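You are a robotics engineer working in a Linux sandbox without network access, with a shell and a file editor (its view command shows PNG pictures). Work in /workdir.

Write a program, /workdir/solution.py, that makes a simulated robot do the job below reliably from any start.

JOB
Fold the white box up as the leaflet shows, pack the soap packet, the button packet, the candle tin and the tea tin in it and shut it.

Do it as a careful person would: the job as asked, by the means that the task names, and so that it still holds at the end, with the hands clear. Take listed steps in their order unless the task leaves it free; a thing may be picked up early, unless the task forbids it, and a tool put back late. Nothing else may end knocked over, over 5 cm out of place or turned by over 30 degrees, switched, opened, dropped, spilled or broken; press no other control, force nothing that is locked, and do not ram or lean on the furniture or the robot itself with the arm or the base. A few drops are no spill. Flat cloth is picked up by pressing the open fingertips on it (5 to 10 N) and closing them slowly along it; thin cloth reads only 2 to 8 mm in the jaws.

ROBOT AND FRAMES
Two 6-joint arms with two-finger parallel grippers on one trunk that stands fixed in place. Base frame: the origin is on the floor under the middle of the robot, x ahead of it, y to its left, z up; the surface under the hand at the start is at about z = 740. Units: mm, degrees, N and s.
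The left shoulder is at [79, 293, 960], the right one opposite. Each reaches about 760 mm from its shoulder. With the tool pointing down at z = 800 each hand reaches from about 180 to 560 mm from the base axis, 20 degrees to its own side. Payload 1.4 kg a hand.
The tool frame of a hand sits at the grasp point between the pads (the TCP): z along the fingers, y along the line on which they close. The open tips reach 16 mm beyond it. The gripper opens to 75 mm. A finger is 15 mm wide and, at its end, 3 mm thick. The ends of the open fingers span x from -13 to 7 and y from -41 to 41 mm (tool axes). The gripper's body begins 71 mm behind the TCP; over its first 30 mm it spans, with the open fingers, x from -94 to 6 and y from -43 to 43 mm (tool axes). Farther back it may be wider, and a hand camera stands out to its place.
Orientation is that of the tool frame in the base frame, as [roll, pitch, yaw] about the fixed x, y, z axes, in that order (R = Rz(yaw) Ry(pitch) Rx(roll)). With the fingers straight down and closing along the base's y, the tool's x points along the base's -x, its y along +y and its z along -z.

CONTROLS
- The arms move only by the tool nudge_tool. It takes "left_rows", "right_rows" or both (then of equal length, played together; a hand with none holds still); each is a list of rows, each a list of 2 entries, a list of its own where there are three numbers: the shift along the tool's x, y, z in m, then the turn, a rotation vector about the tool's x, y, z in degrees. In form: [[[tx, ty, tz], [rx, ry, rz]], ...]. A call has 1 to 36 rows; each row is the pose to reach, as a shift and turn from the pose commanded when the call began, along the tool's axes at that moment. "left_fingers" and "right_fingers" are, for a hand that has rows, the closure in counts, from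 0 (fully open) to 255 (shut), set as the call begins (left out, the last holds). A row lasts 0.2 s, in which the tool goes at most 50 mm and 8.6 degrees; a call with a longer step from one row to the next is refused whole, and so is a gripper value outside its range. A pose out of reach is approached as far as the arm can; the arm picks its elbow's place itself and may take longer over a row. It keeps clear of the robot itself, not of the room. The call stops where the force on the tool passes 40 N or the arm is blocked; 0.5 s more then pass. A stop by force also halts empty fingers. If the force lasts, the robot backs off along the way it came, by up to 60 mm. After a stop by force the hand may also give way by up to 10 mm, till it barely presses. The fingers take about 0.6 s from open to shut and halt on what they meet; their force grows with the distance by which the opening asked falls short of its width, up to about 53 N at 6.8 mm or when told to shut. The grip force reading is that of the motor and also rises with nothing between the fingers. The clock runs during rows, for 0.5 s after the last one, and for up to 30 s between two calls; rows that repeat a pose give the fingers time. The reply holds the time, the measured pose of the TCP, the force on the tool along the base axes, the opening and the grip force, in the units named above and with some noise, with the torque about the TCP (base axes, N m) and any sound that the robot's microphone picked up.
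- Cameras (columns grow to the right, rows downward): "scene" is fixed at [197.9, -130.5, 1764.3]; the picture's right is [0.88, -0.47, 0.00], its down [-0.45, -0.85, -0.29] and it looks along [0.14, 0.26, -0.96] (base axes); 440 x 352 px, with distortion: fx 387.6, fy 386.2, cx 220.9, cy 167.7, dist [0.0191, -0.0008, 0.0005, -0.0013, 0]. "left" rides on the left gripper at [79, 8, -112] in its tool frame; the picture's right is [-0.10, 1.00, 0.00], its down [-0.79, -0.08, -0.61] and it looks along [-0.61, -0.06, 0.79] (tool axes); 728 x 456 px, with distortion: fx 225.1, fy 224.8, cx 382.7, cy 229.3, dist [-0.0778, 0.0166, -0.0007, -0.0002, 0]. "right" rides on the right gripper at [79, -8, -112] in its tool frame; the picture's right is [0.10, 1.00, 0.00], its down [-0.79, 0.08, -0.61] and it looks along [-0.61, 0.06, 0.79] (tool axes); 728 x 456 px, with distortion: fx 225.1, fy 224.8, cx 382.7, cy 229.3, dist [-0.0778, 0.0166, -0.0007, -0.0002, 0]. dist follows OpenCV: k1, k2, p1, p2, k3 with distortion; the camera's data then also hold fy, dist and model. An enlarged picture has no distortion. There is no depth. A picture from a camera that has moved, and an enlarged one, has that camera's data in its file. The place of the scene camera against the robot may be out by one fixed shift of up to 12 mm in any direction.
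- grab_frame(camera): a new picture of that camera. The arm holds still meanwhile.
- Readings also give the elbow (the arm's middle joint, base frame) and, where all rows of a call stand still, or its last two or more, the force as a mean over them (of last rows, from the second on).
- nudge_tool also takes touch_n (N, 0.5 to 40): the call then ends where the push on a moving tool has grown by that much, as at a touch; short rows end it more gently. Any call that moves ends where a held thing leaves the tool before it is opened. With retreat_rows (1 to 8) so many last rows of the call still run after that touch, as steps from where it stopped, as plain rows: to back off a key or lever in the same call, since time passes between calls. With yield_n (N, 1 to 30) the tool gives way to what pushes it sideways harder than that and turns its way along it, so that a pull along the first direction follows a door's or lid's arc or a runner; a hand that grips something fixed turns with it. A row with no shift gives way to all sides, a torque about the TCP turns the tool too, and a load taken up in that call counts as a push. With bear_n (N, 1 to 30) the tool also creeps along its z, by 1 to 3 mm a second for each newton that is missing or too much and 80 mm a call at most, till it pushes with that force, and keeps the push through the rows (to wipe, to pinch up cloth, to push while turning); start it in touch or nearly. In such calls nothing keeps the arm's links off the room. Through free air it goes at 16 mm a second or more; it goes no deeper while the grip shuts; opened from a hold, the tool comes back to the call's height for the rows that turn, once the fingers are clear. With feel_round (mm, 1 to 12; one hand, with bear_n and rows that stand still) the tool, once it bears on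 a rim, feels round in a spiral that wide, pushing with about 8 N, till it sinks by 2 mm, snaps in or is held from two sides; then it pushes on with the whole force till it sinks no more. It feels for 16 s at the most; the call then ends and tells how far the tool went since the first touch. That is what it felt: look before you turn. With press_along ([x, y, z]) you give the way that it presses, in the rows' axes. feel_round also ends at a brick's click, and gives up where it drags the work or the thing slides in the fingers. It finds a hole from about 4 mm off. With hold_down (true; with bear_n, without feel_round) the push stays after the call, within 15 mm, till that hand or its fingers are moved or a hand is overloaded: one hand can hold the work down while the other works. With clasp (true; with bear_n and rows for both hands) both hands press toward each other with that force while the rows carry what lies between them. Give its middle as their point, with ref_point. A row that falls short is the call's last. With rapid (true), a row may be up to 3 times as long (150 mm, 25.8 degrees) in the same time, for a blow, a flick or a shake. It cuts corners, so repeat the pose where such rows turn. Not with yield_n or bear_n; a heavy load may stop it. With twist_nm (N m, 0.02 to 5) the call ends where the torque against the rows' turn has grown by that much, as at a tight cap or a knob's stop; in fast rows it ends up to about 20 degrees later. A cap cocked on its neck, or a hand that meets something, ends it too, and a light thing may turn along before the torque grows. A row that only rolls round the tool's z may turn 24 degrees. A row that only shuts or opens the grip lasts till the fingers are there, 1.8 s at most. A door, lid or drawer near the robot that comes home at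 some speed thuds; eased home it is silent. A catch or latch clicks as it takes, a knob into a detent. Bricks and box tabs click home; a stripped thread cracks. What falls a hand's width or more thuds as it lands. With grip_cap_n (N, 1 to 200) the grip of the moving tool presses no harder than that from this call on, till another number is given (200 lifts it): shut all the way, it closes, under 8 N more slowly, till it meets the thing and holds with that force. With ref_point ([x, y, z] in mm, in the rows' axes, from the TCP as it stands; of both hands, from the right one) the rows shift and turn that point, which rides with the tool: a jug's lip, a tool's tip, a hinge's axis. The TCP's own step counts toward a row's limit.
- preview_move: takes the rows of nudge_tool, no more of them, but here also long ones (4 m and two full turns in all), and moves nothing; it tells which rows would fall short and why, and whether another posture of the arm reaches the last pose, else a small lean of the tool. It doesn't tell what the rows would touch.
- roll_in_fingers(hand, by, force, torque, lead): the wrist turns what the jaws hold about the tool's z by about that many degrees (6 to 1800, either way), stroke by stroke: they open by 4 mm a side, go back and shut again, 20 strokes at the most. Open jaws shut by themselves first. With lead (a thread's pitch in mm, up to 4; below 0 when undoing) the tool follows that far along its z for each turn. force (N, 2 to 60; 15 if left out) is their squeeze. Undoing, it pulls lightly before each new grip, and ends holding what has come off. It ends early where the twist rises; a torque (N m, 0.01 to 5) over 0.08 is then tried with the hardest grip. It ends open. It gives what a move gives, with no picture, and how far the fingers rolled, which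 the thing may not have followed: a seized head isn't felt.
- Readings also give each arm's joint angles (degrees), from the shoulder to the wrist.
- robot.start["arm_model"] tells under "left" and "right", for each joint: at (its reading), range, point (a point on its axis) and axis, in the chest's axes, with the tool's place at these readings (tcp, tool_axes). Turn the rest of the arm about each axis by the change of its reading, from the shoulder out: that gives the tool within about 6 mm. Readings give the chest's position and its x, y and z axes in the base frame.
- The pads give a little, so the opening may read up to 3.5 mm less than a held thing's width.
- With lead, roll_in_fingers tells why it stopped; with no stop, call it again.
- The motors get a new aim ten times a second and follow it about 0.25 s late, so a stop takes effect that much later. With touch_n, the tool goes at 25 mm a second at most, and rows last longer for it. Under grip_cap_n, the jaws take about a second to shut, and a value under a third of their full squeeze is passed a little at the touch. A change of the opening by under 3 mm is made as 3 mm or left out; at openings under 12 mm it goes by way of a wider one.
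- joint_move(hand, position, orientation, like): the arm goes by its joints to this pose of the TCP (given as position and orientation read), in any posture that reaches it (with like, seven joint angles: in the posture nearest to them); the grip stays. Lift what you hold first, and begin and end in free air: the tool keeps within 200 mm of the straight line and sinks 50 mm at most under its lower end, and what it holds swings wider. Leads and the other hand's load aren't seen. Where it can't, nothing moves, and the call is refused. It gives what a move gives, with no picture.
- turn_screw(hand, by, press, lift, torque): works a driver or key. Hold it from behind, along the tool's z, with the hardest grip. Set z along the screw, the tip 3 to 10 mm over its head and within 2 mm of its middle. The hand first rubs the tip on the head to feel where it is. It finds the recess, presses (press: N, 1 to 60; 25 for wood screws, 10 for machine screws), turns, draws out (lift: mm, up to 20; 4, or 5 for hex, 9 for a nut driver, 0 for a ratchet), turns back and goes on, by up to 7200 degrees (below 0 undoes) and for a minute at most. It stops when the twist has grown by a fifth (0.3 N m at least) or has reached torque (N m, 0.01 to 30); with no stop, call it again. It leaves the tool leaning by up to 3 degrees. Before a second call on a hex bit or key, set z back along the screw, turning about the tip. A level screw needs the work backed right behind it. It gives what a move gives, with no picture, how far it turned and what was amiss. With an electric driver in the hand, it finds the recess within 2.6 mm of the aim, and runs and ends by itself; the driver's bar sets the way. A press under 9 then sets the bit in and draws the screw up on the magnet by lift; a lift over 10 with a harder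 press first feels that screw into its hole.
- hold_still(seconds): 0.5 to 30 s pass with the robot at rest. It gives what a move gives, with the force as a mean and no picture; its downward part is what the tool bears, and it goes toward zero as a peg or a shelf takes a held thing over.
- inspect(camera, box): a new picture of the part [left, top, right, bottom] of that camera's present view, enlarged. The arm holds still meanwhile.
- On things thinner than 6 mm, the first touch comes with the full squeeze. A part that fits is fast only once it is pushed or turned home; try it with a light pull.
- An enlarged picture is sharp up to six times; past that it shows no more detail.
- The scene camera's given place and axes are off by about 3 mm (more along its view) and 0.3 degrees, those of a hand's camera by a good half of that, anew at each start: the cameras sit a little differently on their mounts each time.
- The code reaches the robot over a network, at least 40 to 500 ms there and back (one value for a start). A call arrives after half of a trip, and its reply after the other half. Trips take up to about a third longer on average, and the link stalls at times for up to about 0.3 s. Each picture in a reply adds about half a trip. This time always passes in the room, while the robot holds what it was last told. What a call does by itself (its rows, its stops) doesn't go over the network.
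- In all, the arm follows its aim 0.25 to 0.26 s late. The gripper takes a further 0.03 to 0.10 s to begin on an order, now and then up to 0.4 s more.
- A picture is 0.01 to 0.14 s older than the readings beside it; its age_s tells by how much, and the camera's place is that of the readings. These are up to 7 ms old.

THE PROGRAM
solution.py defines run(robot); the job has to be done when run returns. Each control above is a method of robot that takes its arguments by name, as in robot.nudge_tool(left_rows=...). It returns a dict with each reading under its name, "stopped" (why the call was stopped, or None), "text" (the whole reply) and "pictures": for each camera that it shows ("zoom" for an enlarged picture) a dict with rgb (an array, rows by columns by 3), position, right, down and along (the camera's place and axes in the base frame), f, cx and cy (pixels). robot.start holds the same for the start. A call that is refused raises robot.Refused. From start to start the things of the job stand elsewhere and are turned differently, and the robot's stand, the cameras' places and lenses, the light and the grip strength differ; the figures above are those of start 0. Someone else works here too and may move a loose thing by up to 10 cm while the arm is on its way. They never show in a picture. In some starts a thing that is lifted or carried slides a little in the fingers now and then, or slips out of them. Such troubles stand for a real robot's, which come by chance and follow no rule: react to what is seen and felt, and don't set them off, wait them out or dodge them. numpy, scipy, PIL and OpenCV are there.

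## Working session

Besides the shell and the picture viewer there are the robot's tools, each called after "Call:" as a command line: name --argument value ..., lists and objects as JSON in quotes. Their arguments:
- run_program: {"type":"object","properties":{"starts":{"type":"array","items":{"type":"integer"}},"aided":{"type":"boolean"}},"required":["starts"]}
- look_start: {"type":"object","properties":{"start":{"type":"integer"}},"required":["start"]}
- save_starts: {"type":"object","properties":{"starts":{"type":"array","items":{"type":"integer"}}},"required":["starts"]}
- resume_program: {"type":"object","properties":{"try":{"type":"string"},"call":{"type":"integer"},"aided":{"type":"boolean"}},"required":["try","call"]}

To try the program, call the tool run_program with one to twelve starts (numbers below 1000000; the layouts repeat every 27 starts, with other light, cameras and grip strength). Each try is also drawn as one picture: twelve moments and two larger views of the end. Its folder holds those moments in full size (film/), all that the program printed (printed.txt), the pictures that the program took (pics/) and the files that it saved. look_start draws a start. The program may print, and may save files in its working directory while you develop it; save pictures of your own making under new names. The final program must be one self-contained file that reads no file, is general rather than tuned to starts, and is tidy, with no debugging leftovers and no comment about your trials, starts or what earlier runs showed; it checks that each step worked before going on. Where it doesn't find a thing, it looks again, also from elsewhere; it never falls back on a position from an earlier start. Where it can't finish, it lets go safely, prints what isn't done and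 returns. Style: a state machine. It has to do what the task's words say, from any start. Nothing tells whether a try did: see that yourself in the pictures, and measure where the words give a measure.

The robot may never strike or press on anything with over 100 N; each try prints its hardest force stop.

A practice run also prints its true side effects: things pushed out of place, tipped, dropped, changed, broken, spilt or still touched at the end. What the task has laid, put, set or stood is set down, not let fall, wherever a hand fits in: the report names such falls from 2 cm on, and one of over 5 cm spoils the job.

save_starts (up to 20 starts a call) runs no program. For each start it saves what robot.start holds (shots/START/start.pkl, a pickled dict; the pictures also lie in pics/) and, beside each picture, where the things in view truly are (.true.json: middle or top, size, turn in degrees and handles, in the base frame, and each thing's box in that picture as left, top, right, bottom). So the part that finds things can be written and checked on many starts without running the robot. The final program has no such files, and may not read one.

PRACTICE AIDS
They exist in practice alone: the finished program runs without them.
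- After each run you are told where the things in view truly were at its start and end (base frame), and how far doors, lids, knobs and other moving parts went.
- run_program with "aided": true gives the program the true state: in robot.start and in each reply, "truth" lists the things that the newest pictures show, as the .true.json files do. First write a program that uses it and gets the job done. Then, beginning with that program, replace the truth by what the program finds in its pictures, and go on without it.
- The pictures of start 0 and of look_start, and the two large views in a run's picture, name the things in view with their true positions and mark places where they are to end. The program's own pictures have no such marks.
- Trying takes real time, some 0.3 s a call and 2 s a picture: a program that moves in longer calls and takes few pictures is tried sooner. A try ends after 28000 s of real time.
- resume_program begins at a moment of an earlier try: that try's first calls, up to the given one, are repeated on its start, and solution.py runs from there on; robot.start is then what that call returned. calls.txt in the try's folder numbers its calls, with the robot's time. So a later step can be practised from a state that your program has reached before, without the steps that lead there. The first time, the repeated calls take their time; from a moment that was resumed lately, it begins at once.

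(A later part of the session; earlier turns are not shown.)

```bash
cd /workdir; cat src/fold.py
```

```text
# ---------------------------------------------------------------- handling the box

def tool(p, lean=(0, 0), yaw=0.0, tip=TIP):
    """Hand pose with a point of the tool at p; lean moves the wrist toward +x and +y by so many degrees."""
    R = turn([-lean[1], lean[0], 0]) @ turn([0, 0, yaw]) @ DOWN
    return pose(np.asarray(p, float) - R @ np.asarray(tip, float), R)


def raised(T, height):
    return pose(height * Z) @ T


class Crease:
    """A crease in the box frame, with its panel's direction and the way that it goes at any angle."""

    def __init__(self, box, name):
        parent, point, axis, _ = PANELS[name]
        frame = inverse(box.place) @ box.frames()[parent]
        self.point, self.axis = apply(frame, [*point, CARD / 2]), frame[:3, :3] @ axis
        self.up = frame[:3, 2]
        self.out = np.cross(self.up, self.axis)
        self.depth = ((OUTLINES[name] - point) @ np.cross(Z, axis)[:2]).max()

    def along(self, angle):
        return turn(self.axis * angle) @ self.out

    def onward(self, angle):
        return turn(self.axis * angle) @ self.up

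    def at(self, angle, radius, behind=2.0):
        """A point so far behind the panel's outer face."""
        return self.point + radius * self.along(angle) - (CARD / 2 + behind) * self.onward(angle)

    def polar(self, point, behind=2.0):
        """Angle and radius at which a point lies behind the panel."""
        x, y = (point - self.point) @ self.out, (point - self.point) @ self.up
        radius = np.hypot(x, y)
        return (np.degrees(np.arctan2(y, x) + np.arcsin(min(1.0, (CARD / 2 + behind) / radius))) + 90) % 360 - 90, radius


class Finger:
    """A point of a hand to touch the box with, and the hand's axes in the box frame."""

    def __init__(self, hand, axes, tip=TIP):
        self.hand, self.axes, self.tip = hand, axes, np.asarray(tip, float)

    def at(self, point):
        return pose(np.asarray(point, float) - self.axes @ self.tip, self.axes)


class Hands:
    """Ways to handle the box. Points, poses and forces are in the box frame."""

    def __init__(self, rig, tracker):
        self.rig, self.tracker, self.arms = rig, tracker, rig.arms

    @property
    def box(self):
        return self.tracker.box

    def upright(self, hand, outward, forward=0.0, yaw=0.0, tip=TIP):
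        """A hand that leans to the side of its own arm, and away from the robot, by so many degrees."""
        return Finger(hand, self.box.place[:3, :3].T @ tool(np.zeros(3), (forward, SIDE[hand] * outward), yaw)[:3, :3], tip)

    def facing(self, hand, crease, lean, gap, which=1):
        """A hand that closes across a crease and leans outward: the end of its outer (1) or inner (-1) finger."""
        flip = np.sign((self.box.place[:3, :3] @ crease.out)[1])
        axes = turn(-crease.axis * lean) @ np.array([np.cross(flip * crease.out, -Z), flip * crease.out, -Z]).T
        return Finger(hand, axes, [1.5, which * flip * (gap / 2 + 1.5), 14.5])

    def where(self, finger):
        return apply(inverse(self.box.place) @ self.arms[finger.hand].place, finger.tip)

    def force(self, finger):
        return self.box.place[:3, :3].T @ self.arms[finger.hand].push(finger.tip)

    def go(self, paths, pushes=None, **options):
        place = self.box.place
        self.rig.move({hand: [place @ T for T in path] for hand, path in paths.items()},
                      pushes={hand: (np.array(forces, float) @ place[:3, :3].T, tip)
                              for hand, (forces, tip) in (pushes or {}).items()}, **options)

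    def lead(self, finger, points, gap=None, **options):
        """Move a finger through free air."""
        self.go({finger.hand: [finger.at(p) for p in points]}, gaps=None if gap is None else {finger.hand: gap}, **options)

    def push(self, finger, points, forces, speed=40.0, dwell=1, **options):
        """Move a finger through points while it pushes, with one force or with one for each point."""
        self.lead(finger, points, pushes={finger.hand: (forces, finger.tip)}, speed=speed, dwell=dwell, **options)

    def hover(self, finger, point, gap, high=55.0, low=10.0, **options):
        """Come down to just above a point; gives the place to aim at, which makes up for the arm's trailing."""
        self.lead(finger, [point + high * Z, point + low * Z], gap, dwell=1, **options)
        return point + np.clip(point - self.where(finger), -6, 6) * [1, 1, 0]

    def hold(self, finger, point, force):
        """Press the shut fingertips on a point, and leave them pressing."""
        point = np.array(point, float)
        aim = self.hover(finger, point, 0, high=max(68 - point[2], 45), grip_cap_n=200)
        self.push(finger, [aim - 2.5 * Z], -1.0 * Z, speed=30)
        self.push(finger, [point], -force * Z)

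    def lift_off(self, hand, height=70.0):
        aim = self.arms[hand].aim
        self.rig.move({hand: [aim, raised(aim, height)]})

    def withdraw(self, hand):
        """Draw a hand back along its fingers, and up, if it is low."""
        arm = self.arms[hand]
        if apply(arm.place, TIP)[2] < TABLE + 110:
            back = arm.aim @ pose(-30 * Z)
            self.rig.move({hand: [back, raised(back, 35)]}, speed=60)

    def wall_grip(self, side, u, yaw):
        """The pose in which a hand grips a standing side wall from above."""
        lean = np.cos(np.radians(self.box.angles[side + ' side']))
        return tool((u, SIDE[side] * (96.5 + 30 * lean), 27), (0, 0), yaw)

    def grab(self, hand, grip):
        self.go({hand: [raised(grip, 58), raised(grip, 41)]}, gaps={hand: 40}, grip_cap_n=200)
        self.go({hand: [grip]}, speed=80, dwell=1)
        if not 1.0 < self.rig.grip(hand, 0, 30) < 6.0:
            raise Failure('the side wall is not between the fingers')

    def let_go(self, hand):
        self.rig.grip(hand, 36)
        self.lift_off(hand, 48)

    def drag(self, places):
        """Slide the flat blank through some places, with two fingertips pressed on it."""
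        across, fingers, spots, paths, pushes = 80 * places[len(places) // 2][1, :3], {}, {}, {}, {}
        for hand, arm in self.arms.items():
            spots[hand] = 20 * X + SIDE[hand] * across
            track = np.array([apply(place, spots[hand]) for place in places])
            lean = first(lean for lean in product(range(0, -40, -6), [4 * SIDE[hand]])
                         if arm.reaches([tool(p, lean) for p in (track[0] + 70 * Z, track[-1] + 70 * Z)]))
            fingers[hand], paths[hand] = self.upright(hand, 4, lean[0]), [tool(p, lean) for p in track]
            pushes[hand] = np.array([2.4 * unit(way) - 6.0 * Z for way in np.gradient(track, axis=0) + 1e-6]), TIP
        self.go({hand: [finger.at(spots[hand] + w * Z) for w in (62, 10)] for hand, finger in fingers.items()},
                gaps=dict.fromkeys(HANDS, 0), grip_cap_n=200)
        for force in (1.0, 6.0):
            self.rig.move({hand: paths[hand][0] for hand in HANDS}, speed=30, dwell=1, pushes=dict.fromkeys(HANDS, (-force * Z, TIP)))
        self.tracker.box = Box(places[-1], self.box.angles)
        self.rig.move(paths, speed=50, dwell=1, pushes=pushes)
        lags = {hand: (paths[hand][-1] - arm.place)[:3, 3] * [1, 1, 0] for hand, arm in self.arms.items()}
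        self.rig.move({hand: pose(lags[hand]) @ paths[hand][-1] for hand in HANDS}, speed=50, dwell=1,
                      pushes={hand: (forces[-1], TIP) for hand, (forces, _) in pushes.items()})
        ends = {hand: paths[hand][-1] for hand in HANDS}
        self.rig.move(ends, pushes=dict.fromkeys(HANDS, (-6.0 * Z, TIP)))
        self.rig.move({hand: [T, raised(T, 62)] for hand, T in ends.items()})

    def wall_to_grip(self, places):
        """The hand and its grip on a side wall that take the tray through the most of these places, and how many."""
        for count in range(len(places), 1, -1):
            for hand, side, u, yaw in product(('right', 'left'), ('right', 'left'), (15, -25), (0, 180)):
                grip = self.wall_grip(side, u, yaw)
                way = [place @ grip for place in places[:count]]
                if self.arms[hand].reaches([raised(way[0], 58), *way, raised(way[-1], 48)]):
                    return hand, grip, count
        raise Failure('no hand reaches a side wall')

    def shift(self, hand, grip, places):
        """Take the tray by a side wall and slide it through some places."""
        self.grab(hand, grip)
        self.tracker.box = Box(places[-1], self.box.angles)
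        self.rig.move({hand: [place @ grip for place in places]}, speed=70, spin=30, dwell=1)
        self.let_go(hand)

    def pry(self, hand, name, goal, press, squeeze, slide=0.0):
        """Start a crease that lies flat: one finger stands behind it, the other squeezes the panel's edge and tilts it up."""
        crease, wide = Crease(self.box, name), 74.0
        level = self.facing(hand, crease, 0, wide, -1)
        inner = np.sign(level.tip[1])

        def standing(gap, tilt):
            return Finger(hand, turn(crease.axis * tilt) @ level.axes, [1.5, inner * (gap / 2 + 1), 16])

        def bear(poses, force, gap, **options):
            self.go({hand: poses}, pushes={hand: (force, standing(gap, 0).tip)}, **({'dwell': 1} | options))

        down, inward, flat = -press * Z, -6.0 * crease.out, -3.0
        foot = crease.point + slide * crease.axis + (crease.depth + 3.5 - wide) * crease.out + CARD / 2 * Z
        aim = self.hover(standing(wide, flat), foot, wide, grip_cap_n=squeeze)
        bear([standing(wide, flat).at(aim - 3 * Z)], -1.0 * Z, 0, speed=30)
        ready = [standing(wide - 4, flat).at(foot)]
        bear(ready, down, 0.8 * wide, speed=30)
        bear(ready, down + inward, 0.8 * wide, speed=30)
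        bear(ready, down + inward, 0.8 * wide, gaps={hand: wide - 22}, grip_cap_n=squeeze, dwell=3)
        gap, tilt = self.arms[hand].gap, flat
        foot[:2] = self.where(standing(gap, 0))[:2]
        if gap > wide - 12:
            angles = np.radians(np.linspace(0, goal, 5)[1:])
            across, height = gap + 1 - crease.depth * (1 - np.cos(angles)), crease.depth * np.sin(angles) - CARD
            tilts = np.degrees(np.arctan2(height, across))
            arc = [standing(span - 1, tilt).at(foot) for span, tilt in zip(np.hypot(across, height), tilts)]
            bear(arc, down + inward, 1.2 * gap, spin=14, dwell=2)
            bear(arc[-1:], down, 1.2 * gap, dwell=0)
            tilt = tilts[-1]
        bear([standing(wide, tilt).at(foot)], down, wide, gaps={hand: 75})
        self.go({hand: [standing(wide, tilt).at(foot), standing(wide, 0).at(foot + 55 * Z)]})

    def swing(self, finger, crease, goal, radius, force=2.0):
        """Push a panel round its crease with the force that it is felt to need; gives the angle that it came to."""
        pad = np.degrees(np.arctan2(-finger.axes[2, 2], -finger.axes[:, 2] @ crease.out))

        def felt():
            """Where the fingertip is, and the panel's angle, whose edge may rest higher up on the pad."""
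            angle, reach = crease.polar(self.where(finger))
            ahead = np.degrees(np.arcsin(np.clip(reach * np.sin(np.radians(pad - angle)) / crease.depth, -1, 1)))
            return angle, reach, max(angle, pad - ahead) if angle < pad else angle

        (angle, reach, panel), stalls = felt(), 0
        while angle < goal - 3 and stalls < 6:
            ends = np.linspace(angle, min(goal, angle + 14), 3)[1:]
            pull = np.clip(0.2 * (radius - reach), -2, 2) - 1.5 * (panel < 30)
            self.push(finger, [crease.at(a, radius) for a in ends],
                      [force * crease.onward(a) + pull * crease.along(a) for a in ends + panel - angle], speed=50)
            before, (angle, reach, panel) = angle, felt()
            force = np.clip(self.force(finger) @ crease.onward(panel), 0, 8)
            stalls += (angle < before + 1.5) * (2 if force > 7 else 1)
        return angle

    def fold(self, hand, name, goal, radius, wait, slide=0.0):
        """Slide a finger under a panel whose crease was started, and fold it over. The box has to be held."""
        crease = Crease(self.box, name)
        crease.point += slide * crease.axis
        finger = self.facing(hand, crease, 40, 34)
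        start = crease.point + (crease.depth + 10) * crease.out
        self.lead(finger, [start + 60 * Z, start + 10 * Z], 34, grip_cap_n=200)
        self.push(finger, [start], -1.0 * Z, speed=30)
        self.push(finger, [start + 1.5 * Z - 16 * crease.out], -2.0 * crease.out - 0.7 * Z, speed=20)
        angle = self.swing(finger, crease, goal, radius)
        if wait and angle > goal - 20:
            self.rig.wait(wait)
        free = max(0.6 * angle - 27, 5)
        away = crease.at(free, radius, 12) + (16 * crease.out if angle < 45 else 0)
        self.lead(finger, [crease.at(a, radius) for a in np.linspace(angle, free, 6)] + [away, away + 55 * Z], speed=80)

    def fold_ear(self, hand, name, goal, wait):
        """Push an ear round with one finger, then pinch it toward its side wall. The box has to be held."""
        crease, s, begin = Crease(self.box, name), SIDE[hand], min(self.box.angles[name], 80)
        middle, lever = (24, 45) if 'front' in name else (36, 41.5)
        up, wide = crease.axis * np.sign(crease.axis[2]), 56.0
        finger = Finger(hand, np.array([-X, np.cross(up, X), -up]).T, [1.5, -s * wide / 2, 16])
        section = np.array([[x, -s * y, 0] for x in (5.5, -20) for y in (0, 6)]) @ finger.axes.T
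        foot = crease.point + 1.5 * up

        def behind(angle):
            normal, along = crease.onward(angle), crease.along(angle)
            radius = max(38, 35 / np.sin(np.radians(max(angle, 90))))
            corner = section[np.argmax(section @ (normal - 0.01 * along))]
            return foot + (radius - 0.5 * corner @ along) * along - (CARD / 2 + corner @ normal) * normal

        self.lead(finger, [behind(begin - 20) + 50 * up], wide, grip_cap_n=200)
        self.lead(finger, [behind(begin - 20)], speed=80, dwell=1)
        angles = np.linspace(begin, 128, 10)
        self.push(finger, [behind(a) for a in angles], [2.0 * crease.onward(a) for a in angles], speed=50)
        gap = CARD + lever * np.sin(np.radians(goal)) - 0.8
        pinch, between = Finger(hand, finger.axes), [foot - middle * crease.out + (gap - CARD) / 2 * crease.up]
        self.lead(pinch, between, gap, dwell=3)
        self.rig.wait(wait)
        self.lead(pinch, between, wide, dwell=1)
        self.lead(finger, [behind(a) for a in (128, 112, 95, 72)] + [behind(72) + 50 * up], speed=80)

    def slip_under(self, finger, crease, gap, radii, lifter, grip, height):
        """Tilt the box by a side wall, slide a finger under a panel that lies flat, and set the box down again."""
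        outside, edge, under = (crease.point + radius * crease.out for radius in (radii[0], crease.depth + 12, radii[1]))
        self.lead(finger, [outside + 90 * Z], gap, grip_cap_n=200)
        self.grab(lifter, grip)
        self.go({lifter: [raised(grip, height)]}, dwell=1)
        self.lead(finger, [outside + 10 * Z])
        self.lead(finger, [edge + 2 * Z, under + 2.5 * Z], speed=40, dwell=1)
        self.go({lifter: [raised(grip, 3)]}, speed=50, dwell=1)
        self.let_go(lifter)

    def inner_wall(self, front, rim, inner, radius, behind=1.5):
        return Crease(self.box.folded({'front': front, 'rim': rim}), 'inner').at(inner, radius, behind)

    def raise_front(self):
        """Stand the front wall up and bend the inner wall over its top, so that both creases take a set."""
        crease = Crease(self.box, 'front')
        crease.depth = 99.5
        finger = self.facing('right', crease, 48, 30)
        if self.box.angles['front'] < 12:
            self.slip_under(finger, crease, 30, (118, 86), 'left', self.wall_grip('left', 20, -180), 21)
            self.hold(self.upright('left', 28), (22, 25, 2), 16)
        else:
            below = crease.at(max(self.box.angles['front'] - 20, 5), 88)
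            self.lead(finger, [below + [-45, 0, 70]], 30)
            self.hold(self.upright('left', 28), (22, 25, 2), 16)
            self.lead(finger, [below + [-35, 0, 0], below], speed=80)
        if self.swing(finger, crease, 96, 90) < 80:
            raise Failure('the front wall did not come up')
        rim = Crease(self.box.folded({'front': 92}), 'rim')
        for steps in (((16, 45, 3.2, -1.6), (33, 45, 3.4, -3.2)), ((52, 44, 2.4, -4.8), (70, 42, 1.0, -5.5), (86, 40, 0.0, -6.0))):
            self.push(finger, [rim.at(a, r, 1.5) for a, r, _, _ in steps], [(u, 0, w) for _, _, u, w in steps])
        self.rig.wait(1.5)
        back = [self.inner_wall(90, 58, 8, 34), self.inner_wall(70, 48, 5, 34), self.inner_wall(42, 38, 3, 34, 8)]
        self.lead(finger, back + [back[-1] + [-14, 0, 35]], speed=80)
        self.lift_off('left')

    def stand_wall(self, crease, gap):
        """Hold the floor down and push the front wall upright; gives the hand's lean, and the point to turn it about next."""
        now = self.box.angles
        if now['rim'] + now['inner'] < 74:
            finger, lean, pivot = self.facing('right', crease, 22, gap, -1), 22, [-69, 0, 48]
            way = [self.inner_wall(min(now['front'], 70) - 8, now['rim'] - 3, now['inner'] - 3, 37, 12)]
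            way += [self.inner_wall(front, max(rim, now['rim']), max(8, now['inner']), 37) for front, rim in ((70, 40), (88, 46))]
            opening, forces = gap, [(1.3, 0, -0.8), (1.8, 0, -2)]
        else:
            finger, lean, pivot = self.facing('right', crease, 50, 75), 42, [-72, 0, 33]
            way = [crease.at(angle, 32) for angle in (max(now['front'] - 20, 20), 70, 87)]
            opening, forces = 75, [2.0 * crease.onward(70), 4.0 * X]
        self.lead(finger, [way[0] + [-25, 0, 45]], opening, grip_cap_n=200)
        self.hold(self.upright('left', 32), (25, 25, 2), 16)
        self.lead(finger, way[:1], speed=80)
        self.push(finger, way[1:], forces)
        if opening != gap:
            self.push(self.facing('right', crease, lean, gap), way[-1:], forces[-1], gap=gap)
        return lean, np.array(pivot, float)

    def roll_inner_wall(self):
        """Ride the inner wall down with one finger, while the other comes down outside, and shut them on the double wall."""
        crease, gap = Crease(self.box, 'front'), 46.0
        steep, pivot = self.stand_wall(crease, gap)
        finger = self.facing('right', crease, steep, gap, -1)
        # A wall that is pushed past upright wedges the sides apart, so ease it back while pressing down.
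        for inward, down in ((1.5, 4), (0.8, 6), (0, 7), (-1, 9), (-2, 11), (0, 13), (-2, 15)):
            goal = pivot + turn(16 * Y) @ (self.where(finger) * [1, 0, 1] - pivot)
            finger = self.facing('right', crease, np.interp(goal[2], (35, 70), (10, steep)), gap, -1)
            self.push(finger, [goal], (inward + 3 * (steep > 30), 0, -down))
            if self.where(finger)[2] < 41:
                break
        for lean, height, force in ((6, 29, 7), (0, 13, 4), (0, 13, 7), (0, 13, 11)):
            if 15 < self.where(finger)[2] < 45:
                finger = self.facing('right', crease, lean, 34, -1)
                self.push(finger, [(-38, 0, height)], -force * Z, gap=34)
        both = Finger('right', finger.axes)
        if self.where(finger)[2] < 26:
            self.latch(crease)
        here = self.where(both) * [1, 0, 1]
        self.lead(both, [here + Z])
        self.lead(both, [here + 10 * Z], 75, grip_cap_n=200, dwell=3)
        self.lead(both, [(-80, 0, 100)], speed=100)
        self.lift_off('left')

    def latch(self, crease):
        """Squeeze the double wall shut. Tilting the hand lifts the tabs over the floor; sliding it down rubs them into the slots."""
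        def both(lean):
            return Finger('right', self.facing('right', crease, lean, 0).axes)

        wall = [(-64, 0, 11)]
        self.lead(both(-2), wall, 0, grip_cap_n=35, speed=25, dwell=5)
        for lean in (6, 10):
            if self.arms['right'].gap > 9.5:
                self.push(both(lean), wall, 2 * Z, spin=15, dwell=3)
                self.push(both(0), wall, 2 * Z, spin=15, dwell=5)
        if self.arms['right'].gap < 13:
            self.push(both(0), wall, -19 * Z, grip_cap_n=10, dwell=5)

    def press_rim(self, v, force):
        """Press on the top of the front wall, which drives the inner wall's tabs into their slots."""
        self.hold(self.upright('right', -2, yaw=90), (-61, v, 49.5), force)
        self.rig.wait(0.5)
        self.lift_off('right', 45)

    def raise_lid(self):
        """Stand the back wall up with the lid on it, so that its crease takes a set."""
        crease = Crease(self.box, 'back')
        crease.depth = 175.0
        finger = self.facing('left', crease, 50, 75)
        self.slip_under(finger, crease, 75, (193 + 40 * max(np.cos(np.radians(self.box.angles['flap'])), 0), 160), 'right', self.wall_grip('right', 35, 0), 25)
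        self.hold(self.upright('right', 32), (0, 0, 2), 18)
        angle = self.swing(finger, crease, 98, 160, force=1.0)
        self.rig.wait(5)
        away = crease.point + 230 * crease.out + 90 * Z
        self.lead(finger, [crease.at(a, 160) for a in np.linspace(angle, min(angle, 28), 6)] + [away], speed=100)
        self.lift_off('right', 90)

    def bring_lid_over(self, pusher):
        """Hold the tray by its front wall, and push the lid till it hangs over the tray; gives its angle."""
        now, holder = self.box.angles, self.upright('right', 50)
        self.lead(pusher, [(300, 0, 190)], 0, grip_cap_n=200)
        self.hold(holder, (-65, 0, 50), 12)
        start = min(now['back'], 80) - 10
        hinge = Crease(self.box.folded({'back': start}), 'lid')
        self.lead(pusher, [hinge.at(now['lid'], 125, 45), hinge.at(now['lid'], 103, 14)])
        backs = np.linspace(start + 15, 90, 4)
        hinges = [Crease(self.box.folded({'back': back}), 'lid') for back in backs]
        self.push(pusher, [hinge.at(now['lid'], 103) for hinge in hinges],
                  [f * hinge.onward(now['lid']) for f, hinge in zip((0.3, 0.5, 0.8, 1.2), hinges)], speed=70)
        lids = np.linspace(min(now['lid'], 50), 58, 5)[1:]
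        self.push(pusher, [hinges[-1].at(a, 103) for a in lids], [1.8 * hinges[-1].onward(a) for a in lids], speed=60)
        self.lead(holder, [(-65, 0, 50), (-110, 0, 75), (-115, 0, 150)])
        return hinges[-1].polar(self.where(pusher), 6)[0]

    def shut(self):
        """Bring the lid over, tuck its flap behind the front wall with the pad of one finger, and press it down with the other."""
        v, back = -40 * Y, self.upright('left', 55)
        lid, flap = self.bring_lid_over(back), self.box.angles['flap']
        hinge, lower = Crease(self.box.folded({'back': 90}), 'lid'), self.upright('right', 6, tip=[1.5, -37.5, 15.5])

        def on_flap(lid, flap, behind=0.0):
            return Crease(self.box.folded({'back': 90, 'lid': lid}), 'flap').at(flap, 28, behind) + v

        self.lead(lower, [on_flap(lid, flap, 25) - 10 * X, on_flap(lid, flap, 12)], 75)
        self.lead(lower, [on_flap(lid + 4, flap + 6)], speed=30, dwell=1)
        stop = np.array([72.5, 0, 36]) + v
        self.lead(back, [hinge.at(lid, 103, 25), (110, 0, 100), stop + 16 * X])
        self.lead(back, [stop], speed=30, dwell=1)

        def tuck(finger, point, more):
            force = np.clip(self.force(lower), -5, 5) * [1, 0, 1] + more * X
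            self.go({'right': [finger.at(point)], 'left': [back.at(stop)]}, speed=30, dwell=1,
                    pushes={'right': (force, lower.tip), 'left': (-force[0] * X, TIP)})
            return force[0]

        for lid, flap, more in ((63, 76, 0.5), (66, 88, 0.5), (67, 98, 0.5), (67, 106, 0.5), (68, 106, 0), (73, 106, 0)):
            inward = tuck(lower, on_flap(lid, flap), more)
        for lean, down in ((0, 6), (-5, 9), (-7, 12)):
            lower = self.upright('right', lean, tip=lower.tip)
            self.go({'right': [lower.at(np.array([-56, 0, 59]) + v)], 'left': [back.at(stop)]}, speed=30, dwell=1,
                    pushes={'right': ((inward, 0, -down), lower.tip * [1, -1, 1]), 'left': (-inward * X, TIP)})
        self.go({'right': [lower.at(np.array([-60, 0, 59]) + v)], 'left': [back.at(stop)]}, dwell=1)
        self.go({'right': [lower.at(np.array([-66, 0, 130]) + v)], 'left': [back.at(stop + [60, 0, 40])]}, speed=80)

    def press_lid(self):
        """Press the lid down over its flap, and the back wall home."""
        top, back = self.upright('right', 15), self.upright('left', 55)
        self.lead(back, [(140, 0, 90)], 0)
        self.hold(top, (-44, 0, 52), 10)
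        self.lead(back, [(88, 0, 38)])
        self.push(back, [(71, 0, 38)], -2.5 * X)
        self.rig.wait(3)
        self.lead(back, [(74, 0, 38), (140, 0, 90)], speed=80)
        self.lift_off('right', 70)
```

```bash
cd /workdir; cat src/job.py
```

```text
# ---------------------------------------------------------------- the job

def both(name, angle):
    return {f'{hand} {name}': angle for hand in HANDS}


WALLED = both('side', 90) | both('front ear', 90) | both('back ear', 90)
TRAY = WALLED | {'front': 90, 'rim': 90, 'inner': 90}
SHUT = TRAY | both('wing', 92) | {'back': 88, 'lid': 89, 'flap': 90}

# The searches that find the shape of the front wall and its inner wall, be they loose or latched.
FRONT = [[{'front': front, 'rim': min(bend, 50), 'inner': max(bend - 50, 0)} for front in range(0, 67, 6) for bend in range(0, 127, 6)],
         span({'front': (0, 66)}), span({'inner': (-6, 78)}), [{}, TRAY]]

# For each place that the box is worked on: where the hands come low there (u from and to, v to both sides),
# and how the box is folded when it leaves.
STATIONS = {'walls': ((-135, 135, 178), WALLED), 'front': ((-262, -170, 45), TRAY),
            'wings': ((140, 240, 180), TRAY | both('wing', 90)), 'lid': ((240, 325, 45), SHUT)}
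SPOTS = {'soap packet': (27, -50), 'button packet': (-20, -50), 'candle tin': (17, 58), 'tea tin': (-12, 10)}
TRAY_ROOM = CUBE * [62, 92, 12] + [3, 0, 14]


def route(box, goal, back):
    """Places of the box on its way to a goal, turning about its middle and staying short of x = back."""
    middle, shape = pose(56 * X), apply(inverse(box.place), box.edges())
    d = difference(goal @ middle, box.place @ middle)
    steps = int(max(np.linalg.norm(d[:3]) / 25, abs(d[5]) / 7.5, 1)) + 1
    places = [blend(box.place @ middle, goal @ middle, (k + 1) / steps) @ inverse(middle) for k in range(steps)]
    return [box.place] + [pose(-max(apply(place, shape)[:, 0].max() - back, 0) * X) @ place for place in places]


class Job:
    """The state machine. Each state looks at what is there, does the next piece of its step, and names the next state."""

    STEPS = {'survey': 'find the flat box', 'sides': 'fold the sides up', 'ears': 'fold the ears in',
             'front': 'fold the front wall and roll the inner wall in', 'tabs': 'press the tabs home',
             'wings': "fold the lid's wings", 'flap': "fold the lid's flap", 'lid': 'raise the lid',
             'pack': 'pack the things', 'shut': 'shut the box'}

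    def __init__(self, robot):
        self.rig = Rig(robot)
        self.scene = Scene(self.rig)
        self.hands, self.porter = Hands(self.rig, self.scene.tracker), Porter(self.scene)
        self.state, self.tries, self.troubles = 'survey', Counter(), Counter()

    @property
    def box(self):
        return self.scene.box

    def run(self):
        while self.state != 'done':
            try:
                self.state = getattr(self, self.state)()
            except Failure as failure:
                print(f'Trouble while trying to {self.STEPS[self.state]}: {failure}')
                self.troubles[self.state] += 1
                self.back_off()
                if isinstance(failure, Exhausted) or self.troubles[self.state] > 8:
                    steps = list(self.STEPS)
                    print('Not done:', '; '.join(self.STEPS[step] for step in steps[steps.index(self.state):]))
                    return
        print('The box is folded, packed and shut.')

    def attempt(self, what, limit, *choices):
        """Count a try at something, note what it may do to the creases, and give the number of earlier tries."""
        if self.tries[what] >= limit:
            raise Exhausted(f'could not {what} in {limit} tries')
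        self.tries[what] += 1
        self.scene.choices = list(choices)
        return self.tries[what] - 1

    def back_off(self):
        """Stop pushing, set down what is carried, draw both hands out of the work, and make their commands known again."""
        arms = self.rig.arms
        for step in (lambda: self.rig.move({hand: arm.place for hand, arm in arms.items()}), self.porter.give_back,
                     lambda: self.rig.move({}, gaps={hand: max(arm.gap + 6, 24) for hand, arm in arms.items()}, dwell=3),
                     lambda: self.hands.withdraw('left'), lambda: self.hands.withdraw('right'), self.rig.settle):
            try:
                step()
            except Failure as failure:
                print('Trouble while backing off:', failure)

    # ---- where the box is worked on

    def station(self, name):
        front, back = self.scene.table.front, self.scene.table.back
        x, y, heading = {'walls': (np.clip(back - 298, 292, max(front + 90, 340)), 0, 0), 'front': (max(front + 75, 335), 0, 90),
                         'wings': (max(front + 5, 248), 0, 0), 'lid': (max(front + 70, 325), -60, 90)}[name]
        return pose([x, y, TABLE], turn(heading * Z))

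    def work_area(self, name):
        """The cells that the box and the hands will sweep, from the way to this station on."""
        box, cells, names = self.box, footprint(self.box), list(STATIONS)
        for name in names[names.index(name):]:
            (near, far, wide), folds = STATIONS[name]
            for place in route(box, self.station(name), self.scene.table.back - 6):
                footprint(Box(place, box.angles), cells)
            box = Box(self.station(name), folds)
            paint(cells, apply(box.place, [(u, v, 0) for u in (near, far) for v in (-wide, wide)]))
        return cells > 0

    def ready_at(self, name, u):
        """Look at the box. If a thing is in the way or the box is not at its station, see to that and give False."""
        self.scene.look(u)
        busy = self.work_area(name)
        room = distance_to(busy)
        for thing in self.scene.things:
            if thing.place is None:
                self.scene.locate(thing)
            if not thing.packed and min(room[cell_of(p)] for p in thing.corners()) < 10 and self.tries[f'move the {thing.name}'] < 4:
                self.attempt(f'move the {thing.name}', 4)
                self.porter.put_aside(thing, busy)
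                return False
        places = route(self.box, self.station(name), self.scene.table.back - 6)
        off = difference(places[-1], self.box.place)
        flat = min(self.box.angles[hand + ' side'] for hand in HANDS) < 60
        if np.linalg.norm(off[:2]) < (20 if flat else 16) and abs(off[5]) < (10 if flat else 6):
            return True
        self.attempt(f'bring the box to where its {name} can be folded', 10)
        if flat:
            stages = np.ceil(abs(off[5]) / 46 + 0.01)
            self.hands.drag(places[:1 + int(np.ceil((len(places) - 1) / stages))])
        else:
            hand, grip, count = self.hands.wall_to_grip(places)
            self.scene.park(OTHER[hand])
            self.hands.shift(hand, grip, places[:count])
        return False

    def fold_panel(self, hand, name, holder, pry, fold):
        """Start a panel's crease if it lies flat, or else hold the box down and fold the panel over."""
        angle = self.box.angles[name]
        if angle < 3.5:
            self.attempt(f'start the crease of the {name}', 6, span({name: (0, 45)}, 1.5))
            self.hands.pry(hand, name, **pry)
        else:
            again = self.attempt(f'fold the {name}', 5, span({name: (0, 110)}))
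            self.hands.hold(*holder)
            self.hands.fold(hand, name, **fold | {'goal': fold['goal'] + 3 * again})
            self.hands.lift_off(OTHER[hand])

    # ---- the states

    def survey(self):
        self.scene.survey()
        return 'sides'

    def sides(self):
        if not self.ready_at('walls', 20):
            return 'sides'
        for hand, s in SIDE.items():
            if self.box.angles[hand + ' side'] < 72:
                self.fold_panel(hand, hand + ' side', (self.hands.upright(OTHER[hand], 20), (0, -s * 25, 2), 14),
                                dict(goal=24, press=22, squeeze=14), dict(goal=140, radius=39, wait=8))
                return 'sides'
        return 'ears'

    def ears(self):
        now = self.box.angles
        for (hand, s), (ear, enough, goal) in product(SIDE.items(), (('back', 84, 156), ('front', 77, 150))):
            name = f'{hand} {ear} ear'
            if now[name] < enough:
                standing = [span({other: (60, 105)}) for other in WALLED if other != name and now[other] > 60]
                again = self.attempt(f'fold the {name}', 5, *standing, span({name: (0, 114)}))
                self.hands.hold(self.hands.upright(OTHER[hand], 25), (-12, -s * 20, 2), 14)
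                self.hands.fold_ear(hand, name, goal + 2 * min(again, 2), 3 + 2 * again)
                self.hands.lift_off(OTHER[hand])
                self.scene.look()
                return 'ears'
        return 'front'

    def front(self):
        if not self.ready_at('front', -40):
            return 'front'
        now = self.box.angles
        if now['front'] > 78:
            return 'tabs'
        self.rig.heard = ''
        if now['front'] < 25 or now['rim'] < 15:
            self.attempt('raise the front wall', 4, *FRONT)
            self.hands.raise_front()
        else:
            self.attempt('roll the inner wall in', 4, *FRONT)
            self.hands.roll_inner_wall()
        return 'front'

    def tabs(self):
        if self.box.angles['front'] <= 78:
            return 'front'
        if self.tries['press the tabs home'] and self.rig.heard.count('click') >= 2:
            self.scene.tracker.fix({name: angle for name, angle in TRAY.items() if 'back' not in name})
            return 'wings'
        again = self.attempt('press the tabs home', 6, *FRONT)
        self.hands.press_rim((0, -45, 45)[again % 3], 19 + again)
        self.scene.look(-40)
        return 'tabs'

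    def wings(self):
        if not self.ready_at('wings', 130):
            return 'wings'
        for hand, s in SIDE.items():
            if self.box.angles[hand + ' wing'] < 86:
                self.fold_panel(hand, hand + ' wing', (self.hands.upright(OTHER[hand], 22, -12), (185, -s * 10, 2), 16),
                                dict(goal=29, press=22, squeeze=14, slide=4 * s), dict(goal=156, radius=32, wait=5, slide=4 * s))
                return 'wings'
        return 'flap'

    def flap(self):
        if not self.ready_at('lid', 150):
            return 'flap'
        if self.box.angles['flap'] > 44:
            return 'lid'
        self.fold_panel('left', 'flap', (self.hands.upright('right', 27), (185, 0, 2), 20),
                        dict(goal=29, press=24, squeeze=15), dict(goal=106, radius=32, wait=0))
        return 'flap'

    def lid(self):
        if self.box.angles['back'] > 22:
            return 'pack'
        self.attempt('raise the lid', 4, span({'back': (0, 66), 'lid': (0, 60)}, 6), span({'back': (0, 66)}), span({'lid': (0, 60)}))
        self.hands.raise_lid()
        self.scene.look(80)
        return 'lid'

    def pack(self):
        if not self.ready_at('lid', 40):
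            return 'pack'
        for thing in self.scene.things:
            room = apply(self.box.place, TRAY_ROOM)
            thing.packed = max(thing.shows_within(view, self.scene.tracker.tints[view.hand], room) for view in self.scene.views) > 30
            if not thing.packed:
                self.attempt(f'pack the {thing.name}', 7)
                self.pack_one(thing)
                return 'pack'
        return 'shut'

    def pack_one(self, thing):
        self.scene.locate(thing)
        hand, spot = 'left' if thing.place[1] > 0 else 'right', self.box.point(*SPOTS[thing.name], CARD)
        grip = next(self.porter.grips(thing, hand, True), None)
        if grip is None:
            self.porter.put_aside(thing, self.work_area('lid'))
            return
        self.porter.pick(thing, hand, grip)
        self.porter.put(pose(spot, turn((turn_of(self.box.place)[2] - 90 + self.porter.yaws(thing, grip)[0]) * Z)))
        thing.packed = True

    def shut(self):
        now = self.box.angles
        if now['lid'] > 83 and now['back'] > 82:
            self.scene.park(*HANDS)
            return 'done'
        self.attempt('shut the box', 6, span({'back': (24, 90), 'lid': (0, 90)}, 6), span({'lid': (0, 92)}), [{}, SHUT])
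        if now['lid'] > 68 and now['back'] > 72:
            self.hands.press_lid()
        else:
            self.hands.shut()
        self.scene.look()
        return 'shut'


def run(robot):
    Job(robot).run()
```

```bash
cd /workdir; cat exp/e31.py; ls runs/047*/ | head -30; cat runs/047*/printed.txt | head -120
```

```text
def close(L):
    hand='left'; H='right'; v=0; T=lambda u,w: upright(L,(u,v,w),(0,-50)); L.tips[H]=TIP
    L.go(right=[T(-65,100),T(-65,60)],gaps={H:0},grip_cap_n=200); L.go(right=T(-65,48),speed=30,pushes={H:((0,0,-1.0),TIP)},dwell=1); L.go(right=T(-65,50),pushes={H:((0,0,-12),TIP)},dwell=1)
    c=Crease(L.tr.box,'back'); R,flip=facing(L,hand,c,55); L.tips[hand]=TIP; P=lambda p: pose(p+v*Y-R@TIP,R)
    L.go(left=[P(c.at(40,250)),P(c.at(22,210)),P(c.at(26,150))],gaps={hand:0})
    L.go(left=[P(c.at(t,150,2)) for t in (45,60,75,90)],speed=70,pushes={hand:([f*c.onward(t) for t,f in ((45,.3),(60,.5),(75,.8),(90,1.2))],TIP)})
    L.tr.box=L.tr.box.folded({'back':90}); c=Crease(L.tr.box,'lid'); ts=(15,30,44,58)
    L.go(left=[P(c.at(t,103,2)) for t in ts],speed=60,pushes={hand:([1.8*c.onward(t) for t in ts],TIP)},dwell=1); L.say('over',[hand])
    lid=c.angle_of(tip_of(L,hand,TIP),6); f0=L.tr.box.angles['flap']; print('reads',lid,f0)
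    tip=np.array([1.5,-37.5,15.5]); L.tips[H]=tip; RH=upright(L,(0,0,0),(0,-6))[:3,:3]; I=L.tr.box.place[:3,:3].T
    on=lambda l,f,h=0,r=28: Crease(L.tr.box.folded({'lid':l}),'flap').at(f,r,h)
    Q=lambda p: pose(p-40*Y-RH@tip,RH)
    L.go(right=[T(-65,50),T(-110,75),T(-115,150)]); L.mark('over')
    L.go(right=[Q(on(lid,f0,25)+[-10,0,0]),Q(on(lid,f0,12))],gaps={H:75}); L.go(right=Q(on(lid+4,f0+6)),speed=30,dwell=1); L.say('taken',[H])
    B=np.array([72.5,-40,36]); L.go(left=[P(c.at(lid,103,25)),P(np.array([110,0,100])),P(B+[16,0,0])]); L.go(left=P(B),speed=30,dwell=1); L.say('backed')
    for l,f in ((63,76),(66,88),(67,98),(67,106),(68,106),(73,106),(76,106)):
        F=np.clip(I@L.rig.arms[H].push(tip),-5,5)*[1,0,1]; F[0]+=0.5*(f<107 and l<68)
        L.go(right=Q(on(l,f)),left=P(B),speed=30,pushes={H:(F,tip),hand:((-F[0],0,0),TIP)},dwell=1); L.say(f'{l} {f}')
    L.mark('tucked')
    up=np.array([1.5,37.5,15.5]); L.tips[H]=up; R2=upright(L,(0,0,0),(0,0))[:3,:3]; U=lambda t: pose(c.at(t,80)-40*Y-R2@up,R2)
    L.go(right=U(76),left=P(B),speed=30,dwell=1); L.say('upper',[H])
    for t,f in ((84,3),(90,3),(90,8)):
        L.go(right=U(t),pushes={H:((0,0,-f),up)},speed=30,dwell=1); L.say(f'{t} {f}',[H])
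    L.mark('shut')
    L.go(right=[U(90),pose([0,0,130])@U(90)],left=[P(B),P(B+[80,0,40])],speed=80); L.say('off',[])
    for k in (5,25,30): L.robot.hold_still(seconds=k); print(angles(L))
def run(robot):
    L=Lab.resume(robot,BLOB); close(L)
calls.txt
film
film.png
mark_over.pkl
mark_shut.pkl
mark_tucked.pkl
printed.txt
solution.py
[978] over: (323,-61,89) back=90 flap=54 front=89 inner=85 LFE=90 LW=97 lid=55 RS=90 RW=95 rim=94 | l tip [-15.2   1.2 106.9] lag [1.4 1.3 0.9] push [-1.8 -0.2 -1.9] 
reads 59.41846146559615 56.70010623695061
mark over call 980
[984] taken: (323,-62,89) flap=68 lid=58 RBE=90 | r tip [-72.3 -42.   97.7] lag [-3.2 -2.2  7.1] push [ 0.6  0.1 -3.5] 
[988] backed: (323,-62,89) LBE=90 | l tip [ 73.8 -40.1  38.4] lag [ 1.3 -0.1  2.4] push [-0.7  0.2 -0.7]  | r tip [-72.1 -42.   97.4] lag [-3.  -2.2  6.8] push [ 0.5  0.1 -3.3] 
[990] 63 76: (322,-58,90) flap=78 lid=62 | l tip [ 72.6 -41.   38.3] lag [ 0.1 -1.   2.3] push [-1.9 -0.3 -0.5]  | r tip [-67.6 -41.6  84.8] lag [-2.9 -1.7 -1.7] push [ 1.3  0.2 -2.5] 
[992] 66 88: (322,-58,90) flap=88 lid=64 | l tip [ 72.4 -41.   38.3] lag [-0.1 -1.   2.3] push [-2.5 -0.3 -0.5]  | r tip [-63.5 -41.4  76.3] lag [-1.8 -1.6  0.1] push [ 1.9  0.1 -2.6] 
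[994] 67 98: (322,-58,90) flap=98 lid=65 | l tip [ 72.3 -41.   38.3] lag [-0.2 -1.   2.3] push [-3.  -0.3 -0.4]  | r tip [-58.9 -41.4  71.1] lag [-1.3 -1.6 -0.8] push [ 2.3  0.3 -2.1] 
[996] 67 106: (322,-58,90) flap=103 | l tip [ 72.1 -41.2  38.3] lag [-0.4 -1.1  2.3] push [-2.9 -0.  -0.4]  | r tip [-55.7 -41.4  70.3] lag [-1.9 -1.6 -0.7] push [ 2.8  0.2 -1.7] 
[998] 68 106: (322,-58,90)  | l tip [ 72.2 -41.1  38.1] lag [-0.3 -1.   2.1] push [-2.7  0.1 -0.3]  | r tip [-55.2 -41.3  70. ] lag [-0.9 -1.5  1.1] push [ 2.8  0.1 -2.2] 
[1000] 73 106: (322,-58,90) flap=106 lid=69 | l tip [ 72.2 -41.1  38. ] lag [-0.3 -1.   2. ] push [-2.7  0.1 -0.3]  | r tip [-55.1 -41.4  62. ] lag [ 0.4 -1.6  3.9] push [ 2.8 -0.1 -4.1] 
[1002] 76 106: (322,-58,90) flap=109 lid=72 | l tip [ 72.3 -41.1  38. ] lag [-0.2 -1.   2. ] push [-2.8  0.1 -0.3]  | r tip [-53.7 -41.   57.5] lag [ 2.1 -1.2  5.9] push [ 2.5 -0.2 -6.8] 
mark tucked call 1002
[1004] upper: (321,-72,90) flap=104 lid=66 | r tip [  2.7 -40.   72.4] lag [11.1 -0.1  3.1] push [-1.9 -0.4 -0.3] 
[1006] 84 3: (322,-72,90) flap=100 lid=73 | r tip [ -0.4 -40.4  65.2] lag [10.1 -0.6  6.9] push [-1.1 -0.2 -4.8] 
[1008] 90 3: (322,-72,90) flap=97 lid=80 | r tip [ -1.7 -40.4  59. ] lag [ 9.4 -0.6  9.1] push [-0.6 -0.2 -5.9] 
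[1010] 90 8: (322,-73,90) flap=93 lid=87 | r tip [ -2.7 -40.1  52.7] lag [ 8.4 -0.3  2.7] push [-1.3 -0.1 -8.1] 
mark shut call 1010
[1012] off: (321,-73,90) back=87 flap=90 lid=89
back=87.0 lid=89.0 rim=93.8 flap=89.7 inner=85.4 front=89.4
back=87.0 lid=89.0 rim=93.8 flap=89.7 inner=85.4 front=89.4
back=87.0 lid=89.0 rim=93.8 flap=89.7 inner=85.4 front=89.4
```

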